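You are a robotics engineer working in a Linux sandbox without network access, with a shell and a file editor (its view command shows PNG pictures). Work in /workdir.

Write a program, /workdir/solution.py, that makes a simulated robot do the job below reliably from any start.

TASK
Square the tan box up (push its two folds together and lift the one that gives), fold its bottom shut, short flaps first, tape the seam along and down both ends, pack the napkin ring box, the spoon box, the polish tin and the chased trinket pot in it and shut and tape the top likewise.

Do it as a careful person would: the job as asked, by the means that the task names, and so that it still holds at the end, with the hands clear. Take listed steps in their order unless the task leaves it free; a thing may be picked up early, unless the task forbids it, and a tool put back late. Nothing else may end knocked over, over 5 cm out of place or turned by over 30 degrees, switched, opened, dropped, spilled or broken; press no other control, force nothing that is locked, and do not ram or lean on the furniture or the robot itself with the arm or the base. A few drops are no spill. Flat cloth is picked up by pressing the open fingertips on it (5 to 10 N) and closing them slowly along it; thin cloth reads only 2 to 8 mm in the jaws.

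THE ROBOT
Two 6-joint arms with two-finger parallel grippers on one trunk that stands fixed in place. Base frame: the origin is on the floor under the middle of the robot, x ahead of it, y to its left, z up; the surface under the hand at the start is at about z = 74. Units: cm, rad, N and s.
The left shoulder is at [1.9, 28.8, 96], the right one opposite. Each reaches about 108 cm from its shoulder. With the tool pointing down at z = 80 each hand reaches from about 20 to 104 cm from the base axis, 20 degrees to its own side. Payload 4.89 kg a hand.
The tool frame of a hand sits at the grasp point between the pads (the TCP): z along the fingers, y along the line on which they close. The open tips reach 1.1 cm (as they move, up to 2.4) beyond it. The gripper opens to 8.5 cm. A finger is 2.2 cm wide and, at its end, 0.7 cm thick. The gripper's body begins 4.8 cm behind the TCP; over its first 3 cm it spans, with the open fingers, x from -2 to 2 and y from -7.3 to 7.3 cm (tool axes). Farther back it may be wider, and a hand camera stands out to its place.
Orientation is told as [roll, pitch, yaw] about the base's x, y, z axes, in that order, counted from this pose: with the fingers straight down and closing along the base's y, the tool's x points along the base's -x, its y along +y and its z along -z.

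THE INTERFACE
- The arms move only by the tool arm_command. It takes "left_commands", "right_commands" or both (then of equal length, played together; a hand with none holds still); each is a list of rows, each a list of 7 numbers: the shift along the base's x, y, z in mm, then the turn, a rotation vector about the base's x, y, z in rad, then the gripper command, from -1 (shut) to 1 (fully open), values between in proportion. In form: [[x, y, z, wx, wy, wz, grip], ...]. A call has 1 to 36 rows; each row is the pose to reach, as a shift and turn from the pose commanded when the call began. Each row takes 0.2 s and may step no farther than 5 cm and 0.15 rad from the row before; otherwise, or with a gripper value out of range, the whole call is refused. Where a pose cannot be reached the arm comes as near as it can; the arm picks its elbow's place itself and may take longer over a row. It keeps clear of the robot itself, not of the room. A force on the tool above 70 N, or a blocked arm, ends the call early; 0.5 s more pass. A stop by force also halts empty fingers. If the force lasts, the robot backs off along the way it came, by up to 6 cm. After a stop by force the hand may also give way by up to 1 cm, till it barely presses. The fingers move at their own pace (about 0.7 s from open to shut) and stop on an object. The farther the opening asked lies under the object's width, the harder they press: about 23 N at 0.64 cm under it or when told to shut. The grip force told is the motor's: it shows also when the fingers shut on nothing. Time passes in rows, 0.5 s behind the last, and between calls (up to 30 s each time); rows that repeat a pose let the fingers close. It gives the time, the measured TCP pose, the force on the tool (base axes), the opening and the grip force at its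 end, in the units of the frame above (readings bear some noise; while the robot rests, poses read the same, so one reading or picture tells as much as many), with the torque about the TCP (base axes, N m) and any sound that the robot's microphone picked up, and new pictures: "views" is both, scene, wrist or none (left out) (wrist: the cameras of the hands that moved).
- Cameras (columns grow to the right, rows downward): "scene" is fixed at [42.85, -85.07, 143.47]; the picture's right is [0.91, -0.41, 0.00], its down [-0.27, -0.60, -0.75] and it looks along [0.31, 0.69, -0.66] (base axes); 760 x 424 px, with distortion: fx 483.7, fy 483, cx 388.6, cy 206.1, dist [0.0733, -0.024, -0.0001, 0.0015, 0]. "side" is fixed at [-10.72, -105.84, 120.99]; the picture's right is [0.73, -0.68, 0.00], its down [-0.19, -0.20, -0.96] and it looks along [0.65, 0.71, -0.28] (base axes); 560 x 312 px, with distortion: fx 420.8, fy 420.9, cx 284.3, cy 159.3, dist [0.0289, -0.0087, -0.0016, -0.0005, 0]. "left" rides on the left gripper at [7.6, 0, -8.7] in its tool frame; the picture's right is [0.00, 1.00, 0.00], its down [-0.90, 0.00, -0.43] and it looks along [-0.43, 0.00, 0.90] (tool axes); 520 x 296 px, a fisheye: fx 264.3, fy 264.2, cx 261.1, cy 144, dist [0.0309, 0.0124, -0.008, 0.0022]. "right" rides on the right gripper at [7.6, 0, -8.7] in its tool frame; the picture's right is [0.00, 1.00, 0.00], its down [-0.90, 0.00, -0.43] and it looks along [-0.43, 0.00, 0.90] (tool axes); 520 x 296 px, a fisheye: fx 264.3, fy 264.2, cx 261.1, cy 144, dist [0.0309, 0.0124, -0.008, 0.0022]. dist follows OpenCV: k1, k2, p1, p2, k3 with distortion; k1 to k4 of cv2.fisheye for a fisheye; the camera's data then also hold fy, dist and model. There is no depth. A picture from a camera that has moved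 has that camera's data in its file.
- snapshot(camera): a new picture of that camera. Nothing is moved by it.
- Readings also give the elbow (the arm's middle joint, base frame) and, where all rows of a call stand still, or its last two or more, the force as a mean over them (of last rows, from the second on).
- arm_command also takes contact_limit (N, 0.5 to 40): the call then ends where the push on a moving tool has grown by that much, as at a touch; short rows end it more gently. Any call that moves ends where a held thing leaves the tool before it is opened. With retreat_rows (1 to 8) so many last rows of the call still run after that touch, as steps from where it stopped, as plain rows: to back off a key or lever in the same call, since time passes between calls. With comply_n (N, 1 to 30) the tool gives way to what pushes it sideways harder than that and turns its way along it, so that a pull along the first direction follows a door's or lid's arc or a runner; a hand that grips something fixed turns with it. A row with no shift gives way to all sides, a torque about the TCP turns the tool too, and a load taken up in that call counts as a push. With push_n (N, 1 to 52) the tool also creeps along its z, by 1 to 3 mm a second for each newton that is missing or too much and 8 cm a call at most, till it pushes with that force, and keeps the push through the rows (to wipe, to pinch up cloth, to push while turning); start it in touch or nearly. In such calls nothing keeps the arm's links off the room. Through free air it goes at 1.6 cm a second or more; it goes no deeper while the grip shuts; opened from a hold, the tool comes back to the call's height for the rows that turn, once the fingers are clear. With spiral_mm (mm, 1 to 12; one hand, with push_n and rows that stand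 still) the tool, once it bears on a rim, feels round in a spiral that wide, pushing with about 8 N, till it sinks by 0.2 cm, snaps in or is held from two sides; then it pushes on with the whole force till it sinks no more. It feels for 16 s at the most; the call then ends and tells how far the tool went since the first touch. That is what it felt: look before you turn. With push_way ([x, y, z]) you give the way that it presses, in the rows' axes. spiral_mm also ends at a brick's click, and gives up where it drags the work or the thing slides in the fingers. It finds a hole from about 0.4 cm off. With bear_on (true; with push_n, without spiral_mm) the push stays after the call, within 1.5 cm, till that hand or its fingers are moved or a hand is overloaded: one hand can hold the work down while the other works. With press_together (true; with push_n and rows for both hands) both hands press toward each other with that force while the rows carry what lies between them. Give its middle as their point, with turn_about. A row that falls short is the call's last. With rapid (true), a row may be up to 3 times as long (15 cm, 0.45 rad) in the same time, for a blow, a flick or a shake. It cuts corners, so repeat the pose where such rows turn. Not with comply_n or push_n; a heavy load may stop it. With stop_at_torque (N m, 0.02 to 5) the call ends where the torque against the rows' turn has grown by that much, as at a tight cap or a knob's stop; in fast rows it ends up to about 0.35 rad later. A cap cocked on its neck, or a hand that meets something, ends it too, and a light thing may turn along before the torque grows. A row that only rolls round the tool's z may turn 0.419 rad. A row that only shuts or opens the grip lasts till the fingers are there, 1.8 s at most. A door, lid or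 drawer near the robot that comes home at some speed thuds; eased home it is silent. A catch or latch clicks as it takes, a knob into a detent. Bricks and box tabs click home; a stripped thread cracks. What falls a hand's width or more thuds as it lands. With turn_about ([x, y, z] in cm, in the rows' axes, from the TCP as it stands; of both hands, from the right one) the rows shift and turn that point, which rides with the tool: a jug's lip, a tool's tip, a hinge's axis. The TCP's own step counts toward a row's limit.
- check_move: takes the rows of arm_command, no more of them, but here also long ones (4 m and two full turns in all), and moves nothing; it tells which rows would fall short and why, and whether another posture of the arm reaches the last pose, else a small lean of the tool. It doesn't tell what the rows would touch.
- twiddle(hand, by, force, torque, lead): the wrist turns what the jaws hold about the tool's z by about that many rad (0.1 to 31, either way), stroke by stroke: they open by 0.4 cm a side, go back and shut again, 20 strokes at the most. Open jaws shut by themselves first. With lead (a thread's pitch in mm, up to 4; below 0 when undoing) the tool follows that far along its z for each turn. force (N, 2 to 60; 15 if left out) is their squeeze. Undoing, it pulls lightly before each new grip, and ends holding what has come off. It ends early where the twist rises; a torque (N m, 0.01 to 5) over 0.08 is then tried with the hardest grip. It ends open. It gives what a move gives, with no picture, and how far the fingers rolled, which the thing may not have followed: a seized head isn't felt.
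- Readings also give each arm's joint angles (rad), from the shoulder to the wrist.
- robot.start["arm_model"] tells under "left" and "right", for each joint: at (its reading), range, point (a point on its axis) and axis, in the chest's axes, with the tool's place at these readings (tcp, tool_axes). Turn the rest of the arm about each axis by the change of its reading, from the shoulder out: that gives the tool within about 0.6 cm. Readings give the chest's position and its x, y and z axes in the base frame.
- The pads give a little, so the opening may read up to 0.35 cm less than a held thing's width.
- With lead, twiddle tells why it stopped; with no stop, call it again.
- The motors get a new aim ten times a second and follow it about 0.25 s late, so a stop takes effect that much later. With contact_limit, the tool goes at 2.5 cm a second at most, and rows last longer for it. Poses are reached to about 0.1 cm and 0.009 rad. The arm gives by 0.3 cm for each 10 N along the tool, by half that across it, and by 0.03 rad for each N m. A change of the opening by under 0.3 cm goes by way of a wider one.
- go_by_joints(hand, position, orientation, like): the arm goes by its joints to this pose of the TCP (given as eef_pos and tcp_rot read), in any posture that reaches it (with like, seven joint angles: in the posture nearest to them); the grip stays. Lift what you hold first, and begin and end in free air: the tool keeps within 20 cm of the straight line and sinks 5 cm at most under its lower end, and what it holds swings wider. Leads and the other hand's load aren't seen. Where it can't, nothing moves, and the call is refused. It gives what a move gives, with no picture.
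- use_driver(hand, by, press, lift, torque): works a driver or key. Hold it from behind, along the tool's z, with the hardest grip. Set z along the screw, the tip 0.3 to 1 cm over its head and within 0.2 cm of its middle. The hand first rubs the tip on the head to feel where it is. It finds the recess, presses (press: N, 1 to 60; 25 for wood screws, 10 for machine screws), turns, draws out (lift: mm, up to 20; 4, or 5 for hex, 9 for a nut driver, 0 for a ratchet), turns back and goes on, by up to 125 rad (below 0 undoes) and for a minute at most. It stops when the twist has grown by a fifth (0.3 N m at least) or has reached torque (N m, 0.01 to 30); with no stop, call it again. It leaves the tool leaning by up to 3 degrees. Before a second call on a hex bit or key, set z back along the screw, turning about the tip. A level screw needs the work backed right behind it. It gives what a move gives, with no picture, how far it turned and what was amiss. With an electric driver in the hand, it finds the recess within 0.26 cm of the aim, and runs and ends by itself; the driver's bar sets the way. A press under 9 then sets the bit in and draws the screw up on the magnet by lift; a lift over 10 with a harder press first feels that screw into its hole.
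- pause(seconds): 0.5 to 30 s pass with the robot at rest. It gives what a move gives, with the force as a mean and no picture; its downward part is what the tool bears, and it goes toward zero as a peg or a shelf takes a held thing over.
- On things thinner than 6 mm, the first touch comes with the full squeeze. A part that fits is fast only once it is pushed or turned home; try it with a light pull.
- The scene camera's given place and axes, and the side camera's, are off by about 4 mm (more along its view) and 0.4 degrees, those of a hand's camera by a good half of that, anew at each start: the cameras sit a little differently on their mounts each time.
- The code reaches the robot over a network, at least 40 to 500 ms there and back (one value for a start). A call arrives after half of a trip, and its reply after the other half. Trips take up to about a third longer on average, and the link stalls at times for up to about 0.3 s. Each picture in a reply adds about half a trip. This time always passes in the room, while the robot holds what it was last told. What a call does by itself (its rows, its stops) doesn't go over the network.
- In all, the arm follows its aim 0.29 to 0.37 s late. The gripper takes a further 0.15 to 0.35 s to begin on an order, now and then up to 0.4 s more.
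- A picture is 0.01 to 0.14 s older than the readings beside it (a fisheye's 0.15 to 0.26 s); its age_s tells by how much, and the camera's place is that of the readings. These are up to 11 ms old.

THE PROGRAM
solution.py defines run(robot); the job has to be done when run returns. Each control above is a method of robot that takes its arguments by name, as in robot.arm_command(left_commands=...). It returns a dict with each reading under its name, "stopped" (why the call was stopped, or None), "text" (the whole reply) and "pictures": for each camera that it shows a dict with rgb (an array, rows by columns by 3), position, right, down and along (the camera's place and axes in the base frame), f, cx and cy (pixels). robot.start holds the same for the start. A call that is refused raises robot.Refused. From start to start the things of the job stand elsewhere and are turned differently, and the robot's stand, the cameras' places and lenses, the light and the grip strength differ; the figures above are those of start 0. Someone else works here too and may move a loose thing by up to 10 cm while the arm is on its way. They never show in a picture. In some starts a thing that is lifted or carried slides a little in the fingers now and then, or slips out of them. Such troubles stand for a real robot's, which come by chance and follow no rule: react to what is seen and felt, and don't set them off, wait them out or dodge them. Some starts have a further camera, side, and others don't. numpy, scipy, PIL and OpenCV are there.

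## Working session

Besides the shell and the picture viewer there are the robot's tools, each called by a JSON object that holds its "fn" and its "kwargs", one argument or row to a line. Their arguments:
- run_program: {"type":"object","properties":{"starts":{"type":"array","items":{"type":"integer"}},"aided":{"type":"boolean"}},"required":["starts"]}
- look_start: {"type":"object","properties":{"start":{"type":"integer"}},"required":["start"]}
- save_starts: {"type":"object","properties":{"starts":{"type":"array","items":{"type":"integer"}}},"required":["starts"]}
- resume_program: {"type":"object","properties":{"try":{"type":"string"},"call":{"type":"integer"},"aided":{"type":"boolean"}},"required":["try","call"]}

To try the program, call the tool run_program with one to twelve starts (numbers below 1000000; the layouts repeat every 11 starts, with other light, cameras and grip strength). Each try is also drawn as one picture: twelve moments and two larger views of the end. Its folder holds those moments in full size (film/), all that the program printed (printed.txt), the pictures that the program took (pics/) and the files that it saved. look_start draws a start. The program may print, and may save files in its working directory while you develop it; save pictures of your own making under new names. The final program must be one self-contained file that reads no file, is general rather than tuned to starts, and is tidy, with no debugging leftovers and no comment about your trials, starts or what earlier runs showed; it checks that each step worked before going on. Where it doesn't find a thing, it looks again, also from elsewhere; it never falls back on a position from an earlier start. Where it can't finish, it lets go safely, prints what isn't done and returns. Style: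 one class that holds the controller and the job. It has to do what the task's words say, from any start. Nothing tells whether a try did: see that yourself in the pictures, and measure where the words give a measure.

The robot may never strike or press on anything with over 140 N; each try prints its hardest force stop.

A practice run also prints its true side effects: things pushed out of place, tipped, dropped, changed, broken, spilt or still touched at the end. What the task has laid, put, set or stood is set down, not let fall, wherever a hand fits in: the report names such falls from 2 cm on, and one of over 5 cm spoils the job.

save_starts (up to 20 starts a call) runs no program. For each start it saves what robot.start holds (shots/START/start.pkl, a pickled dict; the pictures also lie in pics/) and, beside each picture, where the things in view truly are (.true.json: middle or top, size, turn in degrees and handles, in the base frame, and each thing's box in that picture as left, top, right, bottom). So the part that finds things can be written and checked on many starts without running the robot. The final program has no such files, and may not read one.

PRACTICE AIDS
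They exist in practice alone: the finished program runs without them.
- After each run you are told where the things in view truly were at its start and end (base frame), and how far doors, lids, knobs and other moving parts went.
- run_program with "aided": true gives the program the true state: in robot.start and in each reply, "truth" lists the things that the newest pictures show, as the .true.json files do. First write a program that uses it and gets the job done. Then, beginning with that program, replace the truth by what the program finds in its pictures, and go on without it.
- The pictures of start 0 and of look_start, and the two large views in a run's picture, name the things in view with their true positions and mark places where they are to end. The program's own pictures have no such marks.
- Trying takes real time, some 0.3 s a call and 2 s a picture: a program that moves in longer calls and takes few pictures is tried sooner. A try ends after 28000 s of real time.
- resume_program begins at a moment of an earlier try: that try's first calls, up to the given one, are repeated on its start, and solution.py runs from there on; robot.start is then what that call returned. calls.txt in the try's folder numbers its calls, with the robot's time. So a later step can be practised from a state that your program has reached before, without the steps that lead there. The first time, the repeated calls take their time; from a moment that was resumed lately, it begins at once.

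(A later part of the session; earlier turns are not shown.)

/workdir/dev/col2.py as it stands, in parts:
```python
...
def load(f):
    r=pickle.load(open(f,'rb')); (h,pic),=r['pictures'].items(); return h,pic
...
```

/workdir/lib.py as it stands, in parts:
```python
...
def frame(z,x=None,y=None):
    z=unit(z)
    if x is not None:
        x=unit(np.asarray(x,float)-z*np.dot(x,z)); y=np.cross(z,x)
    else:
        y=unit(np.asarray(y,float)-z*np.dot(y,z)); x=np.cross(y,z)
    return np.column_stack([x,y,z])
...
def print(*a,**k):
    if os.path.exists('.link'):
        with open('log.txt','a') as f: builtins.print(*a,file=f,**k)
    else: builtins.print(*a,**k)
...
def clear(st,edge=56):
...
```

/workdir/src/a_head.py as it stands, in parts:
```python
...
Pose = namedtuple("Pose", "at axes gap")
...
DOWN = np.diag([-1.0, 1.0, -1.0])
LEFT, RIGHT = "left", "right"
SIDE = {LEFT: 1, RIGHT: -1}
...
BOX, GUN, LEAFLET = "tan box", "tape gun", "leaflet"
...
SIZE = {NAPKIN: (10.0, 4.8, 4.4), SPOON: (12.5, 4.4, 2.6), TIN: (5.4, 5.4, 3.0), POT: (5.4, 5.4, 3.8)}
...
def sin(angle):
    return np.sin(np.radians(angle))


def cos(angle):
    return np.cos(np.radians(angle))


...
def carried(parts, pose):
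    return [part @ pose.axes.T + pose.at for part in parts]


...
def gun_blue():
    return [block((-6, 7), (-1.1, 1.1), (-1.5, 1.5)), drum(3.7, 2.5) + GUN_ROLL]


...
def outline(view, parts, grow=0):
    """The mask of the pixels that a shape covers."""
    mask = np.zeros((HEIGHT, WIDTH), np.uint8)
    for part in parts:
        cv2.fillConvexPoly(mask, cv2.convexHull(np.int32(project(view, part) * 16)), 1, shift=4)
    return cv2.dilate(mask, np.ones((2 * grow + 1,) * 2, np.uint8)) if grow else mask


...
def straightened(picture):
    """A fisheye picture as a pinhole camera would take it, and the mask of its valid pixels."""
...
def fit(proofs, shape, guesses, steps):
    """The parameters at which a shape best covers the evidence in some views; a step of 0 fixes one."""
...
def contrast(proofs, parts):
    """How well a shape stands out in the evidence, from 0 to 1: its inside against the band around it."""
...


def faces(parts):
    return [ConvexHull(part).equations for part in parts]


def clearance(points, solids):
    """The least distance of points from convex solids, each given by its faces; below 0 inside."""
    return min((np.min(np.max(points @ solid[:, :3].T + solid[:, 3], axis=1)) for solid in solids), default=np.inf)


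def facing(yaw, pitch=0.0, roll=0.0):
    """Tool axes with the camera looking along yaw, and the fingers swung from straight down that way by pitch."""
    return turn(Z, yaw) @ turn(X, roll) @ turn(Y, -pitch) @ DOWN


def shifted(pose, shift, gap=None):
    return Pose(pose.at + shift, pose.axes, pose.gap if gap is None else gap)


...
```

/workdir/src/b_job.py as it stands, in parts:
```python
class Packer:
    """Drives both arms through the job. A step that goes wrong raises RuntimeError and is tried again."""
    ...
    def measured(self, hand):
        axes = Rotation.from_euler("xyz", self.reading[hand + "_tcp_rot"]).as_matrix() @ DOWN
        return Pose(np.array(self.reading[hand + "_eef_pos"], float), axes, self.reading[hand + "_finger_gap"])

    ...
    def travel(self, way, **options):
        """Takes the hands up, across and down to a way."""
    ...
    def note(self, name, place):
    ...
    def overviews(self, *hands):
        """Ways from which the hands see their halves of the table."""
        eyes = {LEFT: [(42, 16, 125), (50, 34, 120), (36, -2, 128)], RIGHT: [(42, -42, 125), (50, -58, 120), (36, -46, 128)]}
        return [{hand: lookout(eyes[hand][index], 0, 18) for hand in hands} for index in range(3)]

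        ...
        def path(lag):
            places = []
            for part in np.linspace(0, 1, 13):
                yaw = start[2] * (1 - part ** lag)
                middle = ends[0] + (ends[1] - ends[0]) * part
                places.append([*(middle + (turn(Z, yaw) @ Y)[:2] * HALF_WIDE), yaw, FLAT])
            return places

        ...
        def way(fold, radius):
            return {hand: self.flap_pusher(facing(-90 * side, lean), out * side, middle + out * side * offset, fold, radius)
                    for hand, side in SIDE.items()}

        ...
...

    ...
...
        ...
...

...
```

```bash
        self.move(*stroke[::-2][:-2], way(10, 11), step=1.8)
        if felt < 2:
            raise RuntimeError("a flap was missed")

    def fold_short_flaps(self):
        """Bends the short flaps far in, so that they spring back to about level."""
        place = self.place[BOX]
        self.fold_flaps(turn(Z, place[2]) @ Y, HALF_LONG, self.rim - 0.45, 20, 150)
        self.note(BOX, [*place[:4], 85, 85, *place[6:]])
        self.find_box()

    def fold_long_flaps(self):
        """Creases the long flaps; they spring back half way and are held down again for the tape."""
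        place = self.place[BOX]
        self.fold_flaps(turn(Z, place[2]) @ X, HALF_WIDE, self.rim - 0.05, 30, 92)
        self.note(BOX, [*place[:6], 53, 53])
        self.find_box()
        if min(self.place[BOX][6:]) < 35:
            raise RuntimeError("a long flap still stands up")

    # Taping

    def gun_pose(self, origin, axes, grip):
        """The right hand's pose that puts the gun at an origin with some axes; grip is (x, z, pitch) of the hold."""
        return Pose(origin + axes @ (grip[0], 0, grip[1]), axes @ facing(180, -grip[2]), 0)

    def see_grip(self, grip):
        """Measures how the gun sits in the right hand."""
        pose = self.measured(RIGHT)

        def shape(guess):
            axes = pose.axes @ facing(180, -guess[2]).T
            return [(part - (guess[0], 0, guess[1])) @ axes.T + pose.at for part in gun_blue()]

        view = self.view(RIGHT)
        proofs = [(view, evidence(view, "blue"))]
        grip = fit(proofs, shape, [grip], [0.4, 0.3, 3])
        if contrast(proofs, shape(grip)) < 0.5:
            raise RuntimeError("the tape gun sits askew in the fingers")
        return grip

    def take_gun(self):
        """Takes the gun by its handle, after a last look from close by."""
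        def handle():
            place = self.place[GUN]
            spot = lying_gun([GUN_GRIP * (1, 0, 0) + Z * GUN_GRIP[1]], place)[0]
            poses = [Pose(spot, facing(place[2] + 180 + skew, -GUN_GRIP[2]), 4.5) for skew in (0, 4, -4, 8, -8, 12, -12)]
            return next((pose for pose in poses if reaches(RIGHT, pose, shifted(pose, Z * 10))), poses[0])

        for _ in range(4):
            planned = handle()
            self.travel({RIGHT: shifted(planned, Z * 10, 7)}, hold=2)
            if not self.see_gun(self.look(RIGHT)):
                self.search(GUN, self.see_gun, self.overviews(RIGHT))
                continue
            pose = handle()
            if np.linalg.norm(pose.at - planned.at) > 2:
                continue
            self.move({RIGHT: shifted(pose, Z * 4.5)})
            if self.move({RIGHT: pose}, step=0.5, touch=6):
                continue
            self.move({RIGHT: pose._replace(gap=0)}, hold=3)
            if 1.7 < self.measured(RIGHT).gap < 2.8:
                self.held[RIGHT] = GUN
                self.move({RIGHT: shifted(pose, Z * 3, 0)}, step=1, hold=3)
                self.grip = self.see_grip(GUN_GRIP)
                return
            self.move({RIGHT: pose}, hold=1)
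        raise RuntimeError("the fingers miss the tape gun")

    def swing_gun(self, pose):
        """Turns the gun over, high up beside the box, and takes it to a pose."""
        aside = np.array([self.bench[0] - 3, self.bench[1] - 38, TABLE + 33])
        self.move({RIGHT: Pose(aside, self.aim[RIGHT].axes, 0)}, {RIGHT: Pose(aside, pose.axes, 0)}, {RIGHT: pose},
                  step=3.5, hold=3)

    def put_gun_back(self):
        place = self.place[GUN]
        pose = self.gun_pose(point(place, GUN_HEIGHT), turn(Z, place[2]), self.grip)
        if self.aim[RIGHT].at[2] > pose.at[2] + 6:
            self.swing_gun(shifted(pose, Z * 8))
        self.move({RIGHT: shifted(pose, Z * 2.5)}, step=2)
        self.move({RIGHT: pose}, step=0.4, touch=8)
        del self.held[RIGHT]
        self.move({RIGHT: self.aim[RIGHT]._replace(gap=5)}, hold=2)
        self.move({RIGHT: shifted(self.aim[RIGHT], Z * 8)}, step=2.5)

    def tape(self):
        """Runs the gun up one end, along the seam and down the other, while the left hand holds the flaps shut."""
        self.take_gun()
        place = self.place[BOX]
        top, along = point(place, self.rim + 0.05), turn(Z, place[2]) @ Y
        near, far = top - along * 11.15, top + along * 11.15

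        def roller(spot, slope, lean, force, lift=0.0):
            """The way with the roller pressed on a spot; slope is -90 on the first end, 0 on top, 90 on the other."""
            normal = Z * cos(slope) + along * sin(slope)
            ahead, up = -Z * cos(lean) - along * sin(lean), Z * sin(lean) - along * cos(lean)
            axes = np.column_stack([ahead, up, np.cross(ahead, up)])
            lever = np.cross(axes @ (GUN_ROLLER - X * self.grip[0]), normal) @ axes[:, 2]
            centre = spot + normal * (ROLLER_RADIUS + lift - force * (0.03 + 0.0003 * lever ** 2))
            return {RIGHT: self.gun_pose(centre - axes @ GUN_ROLLER, axes, self.grip)}

        def roll(stations, slope, force):
            """Rolls through (spot, lean) stations and keeps the roller's force on the way."""
            for spot, lean in stations:
                self.move(roller(spot, slope, lean, force), step=0.5, hold=2)
                felt = (self.force(RIGHT) - weight) @ (Z * cos(slope) + along * sin(slope))
                force += np.clip(ROLLER_FORCE - felt, -10, 6) * 0.8
            return force

        start = near - Z * TAPE_TAIL
        self.swing_gun(roller(start, -90, 0, 0, 4)[RIGHT])
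        self.grip = self.see_grip(self.grip)
        self.settle(RIGHT)
        weight = self.force(RIGHT)
        straddle = touching(facing(place[2] - 90, 45), 6.5, top + along * 7)
        self.travel({LEFT: shifted(straddle, Z * 7)})
        self.move({LEFT: shifted(straddle, Z * 0.5)}, step=0.8)
        self.press({LEFT: straddle}, 22)
        self.move(roller(start, -90, 0, 0, 1.5), step=1, hold=1)
        if not self.move(roller(start, -90, 0, 0, -1.8), step=0.25, touch=2.5):
            raise RuntimeError("the roller does not meet the box")
        self.heard = ""
        self.press({LEFT: straddle}, 22)
        force = roll([(start, 0), (start, 0), (near - Z * 3, 0), (near - Z * 0.8, 0)], -90, ROLLER_FORCE)
        self.move(*(roller(near, slope, 0, np.interp(slope, [-90, 0], [force, ROLLER_FORCE + 2]))
                    for slope in range(-90, 1, 15)), step=0.4)
        force = roll([(near + along * 1.5, 2), (top - along * 6, 8), (top - along * 3, 15)], 0, ROLLER_FORCE + 2)
        beside = touching(facing(place[2] - 156, 50), 0, top + turn(Z, place[2]) @ X * 5.8)
        self.move({LEFT: shifted(straddle, Z * 0.2, OPEN)}, {LEFT: shifted(straddle, Z * 5, OPEN)}, step=1)
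        self.move({LEFT: shifted(beside, Z * 5 + along * 3)}, {LEFT: shifted(beside, Z)})
        self.press({LEFT: beside}, 22)
        force = roll([(top + along * s, 15 + (s + 3) * 3.2) for s in (-3, 1, 5, 9)], 0, force)
        self.move(*(roller(far, slope, 60 + slope / 18, np.interp(slope, [0, 90], [force, ROLLER_FORCE + 2]))
                    for slope in range(0, 91, 15)), step=0.4)
        end = far - Z * TAPE_TAIL
        force = roll([(far - Z * 0.7, 65), (far - Z * 1.5, 65), (far - Z * 3, 65), (end, 65)], 90, ROLLER_FORCE + 2)
        for lean in (55, 46, 40, 36, 32, 28):
            if "snap" not in self.heard:
                force = roll([(end, lean)], 90, force)
        self.move({RIGHT: shifted(self.aim[RIGHT], along * 3)}, step=0.7)
        self.move({RIGHT: shifted(self.aim[RIGHT], along * 2 + Z * 12)}, step=2.5)
        self.move({LEFT: shifted(beside, Z * 3)}, step=1)
        self.note(BOX, [*place[:3], 0, 90, 90, 90, 90])
        self.move({LEFT: shifted(beside, Z * 8 + Y * 10)})
        self.put_gun_back()
        self.find_box()

    # Packing

    def in_box(self, across, along, yaw=0.0):
        """The place at an offset from the middle of the box."""
        place = self.place[BOX]
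        return np.array([*placed([X * across + Y * along], place)[0][:2], place[2] + yaw])

    def box_walls(self):
        """The walls and open flaps around the room in the box, as thick solids."""
        long, wide, top = HALF_LONG - CARD / 2, HALF_WIDE - CARD / 2, LOW_RIM + FLAP
        walls = [block((wide, wide + 8), (-20, 20), (0, top)), block((-20, 20), (long, long + 8), (0, top))]
        return placed(walls + [wall * (-1, -1, 1) for wall in walls], self.place[BOX])

    def berth(self, name):
        """The place in the box and the grip there that leave most room around an item and the hand."""
        pitch = PACKING_PITCH[name]
        if name not in ROUND:
            return self.in_box(0, 0, -90), (0, pitch, 0)
        solids = faces(self.box_walls() + [part for other in self.packed for part in self.shape[other]])

        def room(place):
            pose = shifted(self.grip_pose(name, place, 0, pitch, 0), Z * FLOOR, SIZE[name][1] + 0.6)
            points = np.vstack(carried([hand_skin(round(pose.gap, 1))], pose) + placed([drum(2.7, 1.5, 3)], place))
            return clearance(points, solids) if reaches(LEFT, pose, shifted(pose, Z * 21)) else -np.inf

        places = [self.in_box(across, end * along, end * 90 + skew) for end in (1, -1) for along in (7.1, 7.4, 7.7)
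                  for across in (-0.2, 0, 0.2) for skew in range(-20, 21, 5)]
        return max(places, key=room), (0, pitch, 0)

    def look_into_box(self, name, near):
        """Checks from above that an item lies in the box, and notes where."""
        place = self.place[BOX]
        ways = [{LEFT: lookout(placed([np.array([0, back, 45])], place)[0], place[2] - 90, pitch)}
                for back, pitch in ((0, -15), (4, -10))]
        self.search(name, lambda views: self.see_item(name, views, near), ways)

    def shove(self, name, side):
        """Pushes an item from the middle of the box to its far (1) or near (-1) wall with the shut fingers."""
        _, width, height = SIZE[name]

        def way(across, level):
            axes = facing(self.place[BOX][2] - 90, -8, side * across * 4.6)
            return {LEFT: touching(axes, 0, point(self.in_box(side * across, 0), FLOOR + level))}

        behind, home, low = -width / 2 - 1.35, HALF_WIDE - CARD / 2 - width - 0.7, height * 0.35
        self.move({LEFT: way(0, height + 1.2)[LEFT]._replace(gap=self.aim[LEFT].gap)}, step=1.2)
        self.move(way(0, height + 1.2), hold=2)
        self.move(way(behind, height + 1.0), step=1, spin=4)
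        if self.move(way(behind, low), step=0.5, touch=5):
            raise RuntimeError(f"the fingers do not get behind the {name}")
        self.move(*(way(across, low) for across in np.linspace(behind, home, 8)), step=0.5, hold=1)
        self.move(way(home - 1, low), way(0, height + 1.2), step=1, spin=4)
        return self.in_box(side * (home + 0.7 + width / 2), 0, -90)

    def pack(self, name):
        grip = self.pick(name, True)
        place, grip = self.berth(name)
        pose = shifted(self.grip_pose(name, place, *grip), Z * FLOOR, 0)
        self.travel({LEFT: shifted(pose, Z * 20.5)}, step=3.5, hold=1)
        self.check_hold()
        self.settle(LEFT)
        self.set_down(pose)
        self.packed.append(name)
        if name not in ROUND:
            place = self.shove(name, 1 if name == SPOON else -1)
        self.note(name, place)
        self.move({LEFT: self.aim[LEFT]._replace(at=np.r_[self.aim[LEFT].at[:2], TABLE + LOW_RIM + FLAP + 4])}, step=2)
        self.look_into_box(name, place)
        self.find_box()

    # The job

    def steps(self):
        closing = [("fold the short flaps of the {}", self.fold_short_flaps),
                   ("turn the box for taping the {}", lambda: self.swivel_box(45)),
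                   ("fold the long flaps of the {}", self.fold_long_flaps),
                   ("tape the {}", self.tape)]
        return [("find the things", self.survey),
                ("make room", self.clear_bench),
                ("draw the carton in", self.draw_carton_in),
                ("open the carton", self.open_carton),
                ("square the carton up", self.square_carton),
                ("stand it bottom up", self.stand_bottom_up),
                *((text.format("bottom"), step) for text, step in closing),
                ("lay the box on its side", self.lay_on_side),
                ("stand it top up", self.stand_top_up),
                *((f"pack the {name}", partial(self.pack, name)) for name in (SPOON, NAPKIN, TIN, POT)),
                *((text.format("top"), step) for text, step in closing)]
EOF
python3 - <<'EOF'
s=open('/workdir/src/a_head.py').read()
s=s.replace("from collections import namedtuple\n","import re\nfrom collections import namedtuple\nfrom functools import lru_cache, partial\n")
s=s.replace("HALF_TUBE = WALL / 2 + FLAP\n","HALF_TUBE = WALL / 2 + FLAP\nHIGH_RIM, LOW_RIM, FLOOR = WALL + FLAP, WALL + 0.15, 2 * CARD\nFLAT = 2.0\n")
s=s.replace("GUN_GRIP = np.array([4.3, 0, 0.4])","GUN_GRIP = np.array([4.3, 0.4, 44.0])").replace("ROLLER_RADIUS = 1.2\n","ROLLER_RADIUS, ROLLER_FORCE, TAPE_TAIL = 1.2, 6.0, 5.5\n")
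s=s.replace("ROUND = (TIN, POT)\n",'ROUND = (TIN, POT)\nCOLOUR = {NAPKIN: "red", SPOON: "blue", TIN: "tin", POT: "metal"}\nPACKING_PITCH = {NAPKIN: -8, SPOON: -8, TIN: 20, POT: 20}\nAPPROACH = 9.0\n')
s=s.replace('''def faces(parts):''','''@lru_cache(maxsize=None)
def hand_skin(gap):
    return skin(hand_parts(gap), 3.0)


def faces(parts):''')
s=s.replace('''def fit(proofs,''','''def blob(proofs, height, inner, outer):
    """Where over the table the evidence best fills a disc at a height, with little in a ring around it."""
    votes = [sample(view, proof, level(height)) for view, proof in proofs]
    filled = np.float32(np.clip(np.sum(votes, axis=0) / np.maximum(np.count_nonzero(votes, axis=0), 1), 0, 1))
    score = disc_mean(filled, 0, inner) - disc_mean(filled, outer, outer + 1.5)
    return GRID[np.unravel_index(score.argmax(), score.shape)]


def fit(proofs,''')
open('/workdir/src/a_head.py','w').write(s)
EOF
grep -h -i "short\|held thing\|was asked" runs/*/log.txt runs/*/printed.txt | cut -c1-330 | sort -u | head; head -5 runs/022_start4/calls.txt; tail -3 runs/022_start4/calls.txt
```

```text
SHORT ['right hand out of reach, approached as far as the arm can: row 1 (row 1: joint 6 at its end (1 is at the shoulder); short by 1.8 cm and 0.122 rad)']
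SHORT ['right hand out of reach, approached as far as the arm can: row 1 (row 1: joint 6 at its end (1 is at the shoulder); short by 1.9 cm and 0.122 rad)']
SHORT ['right hand out of reach, approached as far as the arm can: row 2 (row 2: joint 6 at its end (1 is at the shoulder); short by 0.5 cm and 0.035 rad)']
SHORT ['right hand out of reach, approached as far as the arm can: row 27 (row 27: joint 6 at its end (1 is at the shoulder); short by 0.2 cm and 0.157 rad)']
SHORT ['right hand out of reach, approached as far as the arm can: row 5 (row 5: joint 3 at its end (1 is at the shoulder); short by 0.6 cm and 0.0 rad)']
SHORT ['right hand out of reach, approached as far as the arm can: row 5 (row 5: joint 6 at its end (1 is at the shoulder); short by 0.4 cm and 0.052 rad)']
SHORT ['right hand out of reach, approached as far as the arm can: row 8 (row 8: joint 6 at its end (1 is at the shoulder); short by 0.3 cm and 0.035 rad)']
STOP stopped in row 10 (left hand): the force on the tool changed by as much as was asked; the 
STOP stopped in row 11 (right hand): the force on the tool changed by as much as was asked; the
STOP stopped in row 16 (right hand): the held thing left the tool; the commanded pose is now th
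1 2.6 s arm_command
2 2.9 s snapshot
3 3.4 s snapshot
4 7.2 s arm_command
5 7.5 s snapshot
9 14.8 s snapshot
10 17.5 s arm_command
11 17.8 s snapshot
```

```bash
cd /workdir; cat >> src/b_job.py <<'EOF'

    def back_off(self):
        """Puts down what the hands hold and takes them up and out of the way."""
        if RIGHT in self.held:
            self.move({RIGHT: shifted(self.aim[RIGHT], Z * 8)}, step=1.5)
        self.travel({LEFT: self.overviews(LEFT)[0][LEFT]._replace(gap=self.aim[LEFT].gap)}, step=2.5)
        if RIGHT in self.held:
            self.put_gun_back()
        self.travel({RIGHT: self.overviews(RIGHT)[0][RIGHT]}, step=2.5)

    def attempt(self, step):
        step()

    def run(self):
        steps = self.steps()
        while steps:
            try:
                self.attempt(steps[0][1])
            except (RuntimeError, self.robot.Refused) as trouble:
                print(f"Stopped, because {trouble}. Not done: {', '.join(text for text, _ in steps)}.")
                return
            steps.pop(0)
        print("The box is packed, and taped at the bottom and the top.")


def run(robot):
    Packer(robot).run()
EOF
cat > src/c_dev.py <<'EOF'


# ---- dev ----
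import os, sys, pickle, time, traceback, inspect
np.set_printoptions(precision=2, suppress=True, linewidth=250)
def log(*a):
    with open('log.txt', 'a') as f: print(*a, file=f)
def where():
    return '/'.join(f.function for f in inspect.stack(0)[::-1] if f.function not in ('run','attempt','<module>','<lambda>','<listcomp>','move','view','where','look','go','_run_code','_run_module_as_main','search','match','note','call'))
class Spy:
    def __init__(s, robot): s.r=robot; s.start=robot.start; s.Refused=robot.Refused; s.n=CALL0; s.T={}
    def __getattr__(s, name):
        def call(**k):
            s.last=getattr(s.r,name)(**k); s.n+=1; return s.last
        return call
class Dev(Packer):
    def __init__(s, robot):
        super().__init__(Spy(robot)); s.pics={}
    def move(s,*w,**k):
        try: return super().move(*w,**k)
        finally:
            r=s.reading; hs=[h for h in SIDE if any(h in x for x in w)]
            log(f"{s.robot.n} [{r['time']:.0f}] {where()}",*[f"{h[0]} {s.measured(h).at.round(1)} F{s.force(h).round(0).astype(int)} g{r[h+'_finger_gap']:.1f}" for h in hs],*[l[:150] for l in r['text'].split('\n')[1:] if not l.startswith(('left_','right_','chest','left joints','right joints'))])
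    def view(s,h):
        v=super().view(h); r=s.robot.last; n=f'v{s.robot.n:03d}_{h}'
        s.robot.T={t['name']:t for t in r.get('truth') or []}
        pickle.dump(dict(r=r,where=where(),pose=tuple(s.measured(h)),wood=s.wood[h],place=dict(s.place),rim=s.rim,packed=list(s.packed)),open(n+'.pkl','wb'))
        s.pics[id(v.free)]=(n,np.uint8(straightened(r['pictures'][h])[0][...,::-1]).copy(),v); cv2.imwrite(n+'.png',s.pics[id(v.free)][1])
        return v
    def draw(s,proofs,parts,ok=True):
        for v,_ in proofs:
            n,im,_=s.pics[id(v.free)]; cv2.drawContours(im,cv2.findContours(outline(v,parts),cv2.RETR_LIST,cv2.CHAIN_APPROX_NONE)[0],-1,(0,255,255) if ok else (0,0,255),1); cv2.imwrite(n+'.png',im)
    def match(s,name,proofs,shape,guesses,steps,least=.55):
        p=fit(proofs,shape,guesses,steps); c=contrast(proofs,shape(p)); s.draw(proofs,shape(p),c>least)
        T=s.robot.T; t=T.get('blue '+name if name==GUN else name); tr=''
        if t and name!=BOX: tr=f"TRUE {(t['handles'][0] if name==GUN else t['centre'])} {t['yaw']} {t['tilt']}"
        if name==BOX and T:
            W={k.split()[2] if k!=BOX else 'front':np.array(v['centre']) for k,v in T.items() if k==BOX or k.endswith('wall')}
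            mid=[(W[a]+W[b])/2 for a,b in(('front','back'),('left','right')) if a in W and b in W]
            tr=f"TRUE {mid[0] if mid and s.rim else W.get('front',W)} {t and t['yaw']+90} "+' '.join(k[8:].replace(' flap','').replace(' bottom','B').replace(' top','T').replace(' wall','W')+'=%g'%v['now'] for k,v in sorted(T.items()) if 'now' in v and abs(v['now'])>.5 and 'back wall' not in k)
        log(f'   SEE {name} {p} c={c:.2f}',tr)
        if c>least: s.note(name,p)
        return c>least
    def see_grip(s,g):
        g=super().see_grip(g); pose=s.measured(RIGHT); axes=pose.axes@facing(180,-g[2]).T; v=list(s.pics.values())[-1][2]
        s.draw([(v,0)],[(q-(g[0],0,g[1]))@axes.T+pose.at for q in gun_blue()]); t=s.robot.T.get('blue tape gun')
        log('   GRIP',g,*([axes.T@(np.array(x)-pose.at)+(g[0],0,g[1]) for x in (t['handles'][0],t['centre'])] if t else [])); return g
    def steps(s):
        def go(i,text,f):
            st={k:v for k,v in s.__dict__.items() if k not in('robot','reading','pics')}; st['aim']={h:tuple(p) for h,p in s.aim.items()}
            if not os.path.exists(f'state{i}.pkl'): pickle.dump((s.robot.n,st),open(f'state{i}.pkl','wb'))
            log(f'=== step {i} {text} (call {s.robot.n}) {time.strftime("%H:%M:%S")}')
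            try: f()
            except RuntimeError as e: log('!!! TROUBLE',e); raise
        S=super().steps()
        return [(t,partial(go,i,t,f if i<STOP else lambda:0)) for i,(t,f) in enumerate(S)][FIRST:STOP+1]
def run(robot):
    global CALL0
    CALL0=0
    if STATE: CALL0,st=pickle.load(open(STATE,'rb'))
    d=Dev(robot)
    if STATE: d.__dict__.update(st); d.aim={h:Pose(*p) for h,p in d.aim.items()}
    d.run()
EOF
cat > dev/build.py <<'EOF'
"""build.py [final] | [stop] | [stop run step]"""
import sys,pickle,glob
a=sys.argv[1:]; s=open('/workdir/src/a_head.py').read()+open('/workdir/src/b_job.py').read()
if a[:1]!=['final']:
    stop=int(a[0]) if a else 99; st=None; first=0
    if len(a)>1:
        first=int(a[2]); st=glob.glob(f'/workdir/runs/{a[1]}*/state{first}.pkl')[0]; print('resume',st,'call',pickle.load(open(st,'rb'))[0])
    s+=open('/workdir/src/c_dev.py').read()+f'STOP,FIRST,STATE={stop},{first},{st!r}\n'
open('/workdir/solution.py','w').write(s)
EOF
cat > dev/dry.py <<'EOF'
import sys,glob,pickle,inspect,time; sys.path[:0]=['/workdir']
import lib, numpy as np
G={}; exec(open('/workdir/src/a_head.py').read()+open('/workdir/src/b_job.py').read(),G); globals().update({k:v for k,v in G.items() if k[0]!='_'})
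stack=lambda:[f.function for f in inspect.stack(0)]
class Fake:
    class Refused(Exception): pass
    def __init__(s,k):
        s.k=k; s.start=pickle.load(open(f'/workdir/shots/{k}/start.pkl','rb')); s.r=dict(s.start,stopped=None,text=''); s.t=0; s.seen=set()
    def snapshot(s,camera): return pickle.load(open(glob.glob(f'/workdir/runs/022_start{s.k}/v*survey_{camera}.pkl')[0],'rb'))
    def arm_command(s,contact_limit=None,**c):
        P={h:s.job.measured(h) for h in SIDE}; st=stack(); n=len(list(c.values())[0]); s.t+=n*.2+.8; worst={}
        solids={k:faces(v) for k,v in s.job.shape.items() if k in(LEAFLET,GUN,*SIZE) and k not in s.job.held.values()}
        for i in range(n):
            Q=dict(P)
            for h in SIDE:
                if h+'_commands' in c: r=np.array(c[h+'_commands'][i]); Q[h]=Pose(P[h].at+r[:3]/10,Rotation.from_rotvec(r[3:6]).as_matrix()@P[h].axes,(r[6]+1)*4.25)
            cl=lib.clear(Q)
            for h in SIDE:
                for k,v in solids.items():
                    if not({'set_down','take_gun','put_gun_back','shove'}&set(st) or st[3]=='pick') or k==LEAFLET: cl[h[0]+'~'+k[:4]]=clearance(carried([hand_skin(round(Q[h].gap,1))],Q[h])[0],v)+1.3
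            for k,v in cl.items():
                if v<worst.get(k,(99,))[0]: worst[k]=v,Q
        for k,(v,q) in worst.items():
            w='/'.join(f for f in st[3:8][::-1] if f not in('attempt','run','<module>'))
            if v<(.03 if 'lim' in k else 1.5) and (k,w) not in s.seen: s.seen.add((k,w)); print(f'   WARN {k} {v:.2f} {w}',*[q[h].at.round(0) for h in SIDE if k[0]==h[0] or k=='arms'])
        for h,p in Q.items():
            g=p.gap
            if g<.1 and (h in s.job.held or 'pick' in st or 'take_gun' in st): g=4 if h==LEFT else 2.2
            s.r=dict(s.r,**{h+'_eef_pos':p.at,h+'_tcp_rot':Rotation.from_matrix(p.axes@DOWN).as_euler('xyz'),h+'_finger_gap':g})
        return s.r
class Dry(Packer):
    def move(s,*w,**k):
        r=super().move(*w,**k); return r or (k.get('touch')==2.5)
    def force(s,h):
        f=stack()[1:3]
        return np.array([0,10.*SIDE[h],0]) if 'carry_box' in f else np.array([0,0,20.]) if {'press','fold_flaps'}&set(f) else np.zeros(3) if 'roll' not in f else (lambda L:(Z*cos(L['slope'])+L['along']*sin(L['slope']))*6)(inspect.stack(0)[1].frame.f_locals)
    def look(s,*h): return super().look(*h) if s.bench is None else []
    def see_grip(s,g): return g
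    def see_box(s,v): return True
    def see_gun(s,v): return super().see_gun(v) if v else True
    def see_item(s,n,v,near=None): return super().see_item(n,v) if v else True
    def see_flat_carton(s,v):
        if v: return super().see_flat_carton(v)
        s.nf=getattr(s,'nf',0)+1
        if s.nf>1: s.note(BOX,[*s.bench,2])
        return True
    def park(s,n): p=s.place[n]; t=time.time(); super().park(n); print('  park',n,p.round(0),'->',s.place[n].round(0),s.g,'%.1fs'%(time.time()-t))
    def pick(s,*a): s.g=super().pick(*a); return s.g
    def attempt(s,f): f()
for k in map(int,sys.argv[1:]):
    r=Fake(k); r.job=j=Dry(r); print('start',k); j.run(); print('  bench',j.bench,'leaflet',j.place.get(LEAFLET),'time',round(r.t))
EOF
time python3 dev/dry.py 7 8 2>&1 | cut -c1-200
```

```text
start 7
Stopped, because QH6154 Qhull precision error: Initial simplex is flat (facet 1 is coplanar with the interior point)

While executing:  | qhull i Qt
Options selected for Qhull 2020.2.r 2020/08/31:
  run-id 932329173  incidence  Qtriangulate  _pre-merge  _zero-centrum
  _max-width 7.4  Error-roundoff 1.2e-13  _one-merge 8.3e-13
  _near-inside 4.2e-12  Visible-distance 2.4e-13  U-max-coplanar 2.4e-13
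  Width-outside 4.8e-13  _wide-facet 1.4e-12  _maxoutside 9.5e-13

The input to qhull appears to be less than 3 dimensional, or a
computation has overflowed.

Qhull could not construct a clearly convex simplex from points:
- p5(v4):    82   -38    79
- p17(v3):    82   -46    79
- p23(v2):    86   -42    79
- p11(v1):    78   -42    79

The center point is coplanar with a facet, or a vertex is coplanar
with a neighboring facet.  The maximum round off error for
computing distances is 1.2e-13.  The center point, facets and distances
to the center point are as follows:

center point    82.04   -41.92     79.4

facet p17 p23 p11 distance=    0
facet p5 p23 p11 distance=    0
facet p5 p17 p11 distance=    0
facet p5 p17 p23 distance=    0

These points either have a maximum or minimum x-coordinate, or
they maximize the determinant for k coordinates.  Trial points
are first selected from points that maximize a coordinate.

The min and max coordinates for each dimension are:
  0:     78.36     85.72  difference= 7.36
  1:     -45.6  -2.225e-308  difference= 45.6
  2:      79.4      79.4  difference=    0

If the input should be full dimensional, you have several options that
may determine an initial simplex:
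  - use 'QJ'  to joggle the input and make it full dimensional
  - use 'QbB' to scale the points to the unit cube
  - use 'QR0' to randomly rotate the input for different maximum points
  - use 'Qs'  to search all points for the initial simplex
  - use 'En'  to specify a maximum roundoff error less than 1.2e-13.
  - trace execution with 'T3' to see the determinant for each point.

If the input is lower dimensional:
  - use 'QJ' to joggle the input and make it full dimensional
  - use 'Qbk:0Bk:0' to delete coordinate k from the input.  You should
    pick the coordinate with the least range.  The hull will have the
    correct topology.
  - determine the flat containing the points, rotate the points
    into a coordinate plane, and delete the other coordinates.
  - add one or more points to make the input full dimensional.
. Not done: make room, draw the carton in, open the carton, square the carton up, stand it bottom up, fold the short flaps of the bottom, turn the box for taping the bottom, fold the long flaps of the
  bench [73.   -5.44  0.  ] leaflet [113.66 -10.05  -0.41] time 3
start 8
Stopped, because QH6154 Qhull precision error: Initial simplex is flat (facet 1 is coplanar with the interior point)

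While executing:  | qhull i Qt
Options selected for Qhull 2020.2.r 2020/08/31:
  run-id 932345980  incidence  Qtriangulate  _pre-merge  _zero-centrum
  _max-width 7.4  Error-roundoff 1.3e-13  _one-merge 9.1e-13
  _near-inside 4.5e-12  Visible-distance 2.6e-13  U-max-coplanar 2.6e-13
  Width-outside 5.2e-13  _wide-facet 1.6e-12  _maxoutside 1e-12

The input to qhull appears to be less than 3 dimensional, or a
computation has overflowed.

Qhull could not construct a clearly convex simplex from points:
- p6(v4):    90   -63    79
- p18(v3):    90   -70    79
- p0(v2):    93   -67    79
- p12(v1):    86   -67    79

The center point is coplanar with a facet, or a vertex is coplanar
with a neighboring facet.  The maximum round off error for
computing distances is 1.3e-13.  The center point, facets and distances
to the center point are as follows:

center point    89.58   -66.61     79.4

facet p18 p0 p12 distance=    0
facet p6 p0 p12 distance=    0
facet p6 p18 p12 distance=    0
facet p6 p18 p0 distance=    0

These points either have a maximum or minimum x-coordinate, or
they maximize the determinant for k coordinates.  Trial points
are first selected from points that maximize a coordinate.

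The min and max coordinates for each dimension are:
  0:     85.88     93.27  difference= 7.398
  1:    -70.31  -2.225e-308  difference= 70.31
  2:      79.4      79.4  difference=    0

If the input should be full dimensional, you have several options that
may determine an initial simplex:
  - use 'QJ'  to joggle the input and make it full dimensional
  - use 'QbB' to scale the points to the unit cube
  - use 'QR0' to randomly rotate the input for different maximum points
  - use 'Qs'  to search all points for the initial simplex
  - use 'En'  to specify a maximum roundoff error less than 1.3e-13.
  - trace execution with 'T3' to see the determinant for each point.

If the input is lower dimensional:
  - use 'QJ' to joggle the input and make it full dimensional
  - use 'Qbk:0Bk:0' to delete coordinate k from the input.  You should
    pick the coordinate with the least range.  The hull will have the
    correct topology.
  - determine the flat containing the points, rotate the points
    into a coordinate plane, and delete the other coordinates.
  - add one or more points to make the input full dimensional.
. Not done: make room, draw the carton in, open the carton, square the carton up, stand it bottom up, fold the short flaps of the bottom, turn the box for taping the bottom, fold the long flaps of the
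  bench [74. -7.  0.] leaflet [108.05 -34.6   -0.05] time 3
real	0m2.523s
user	0m2.377s
sys	0m0.163s
```

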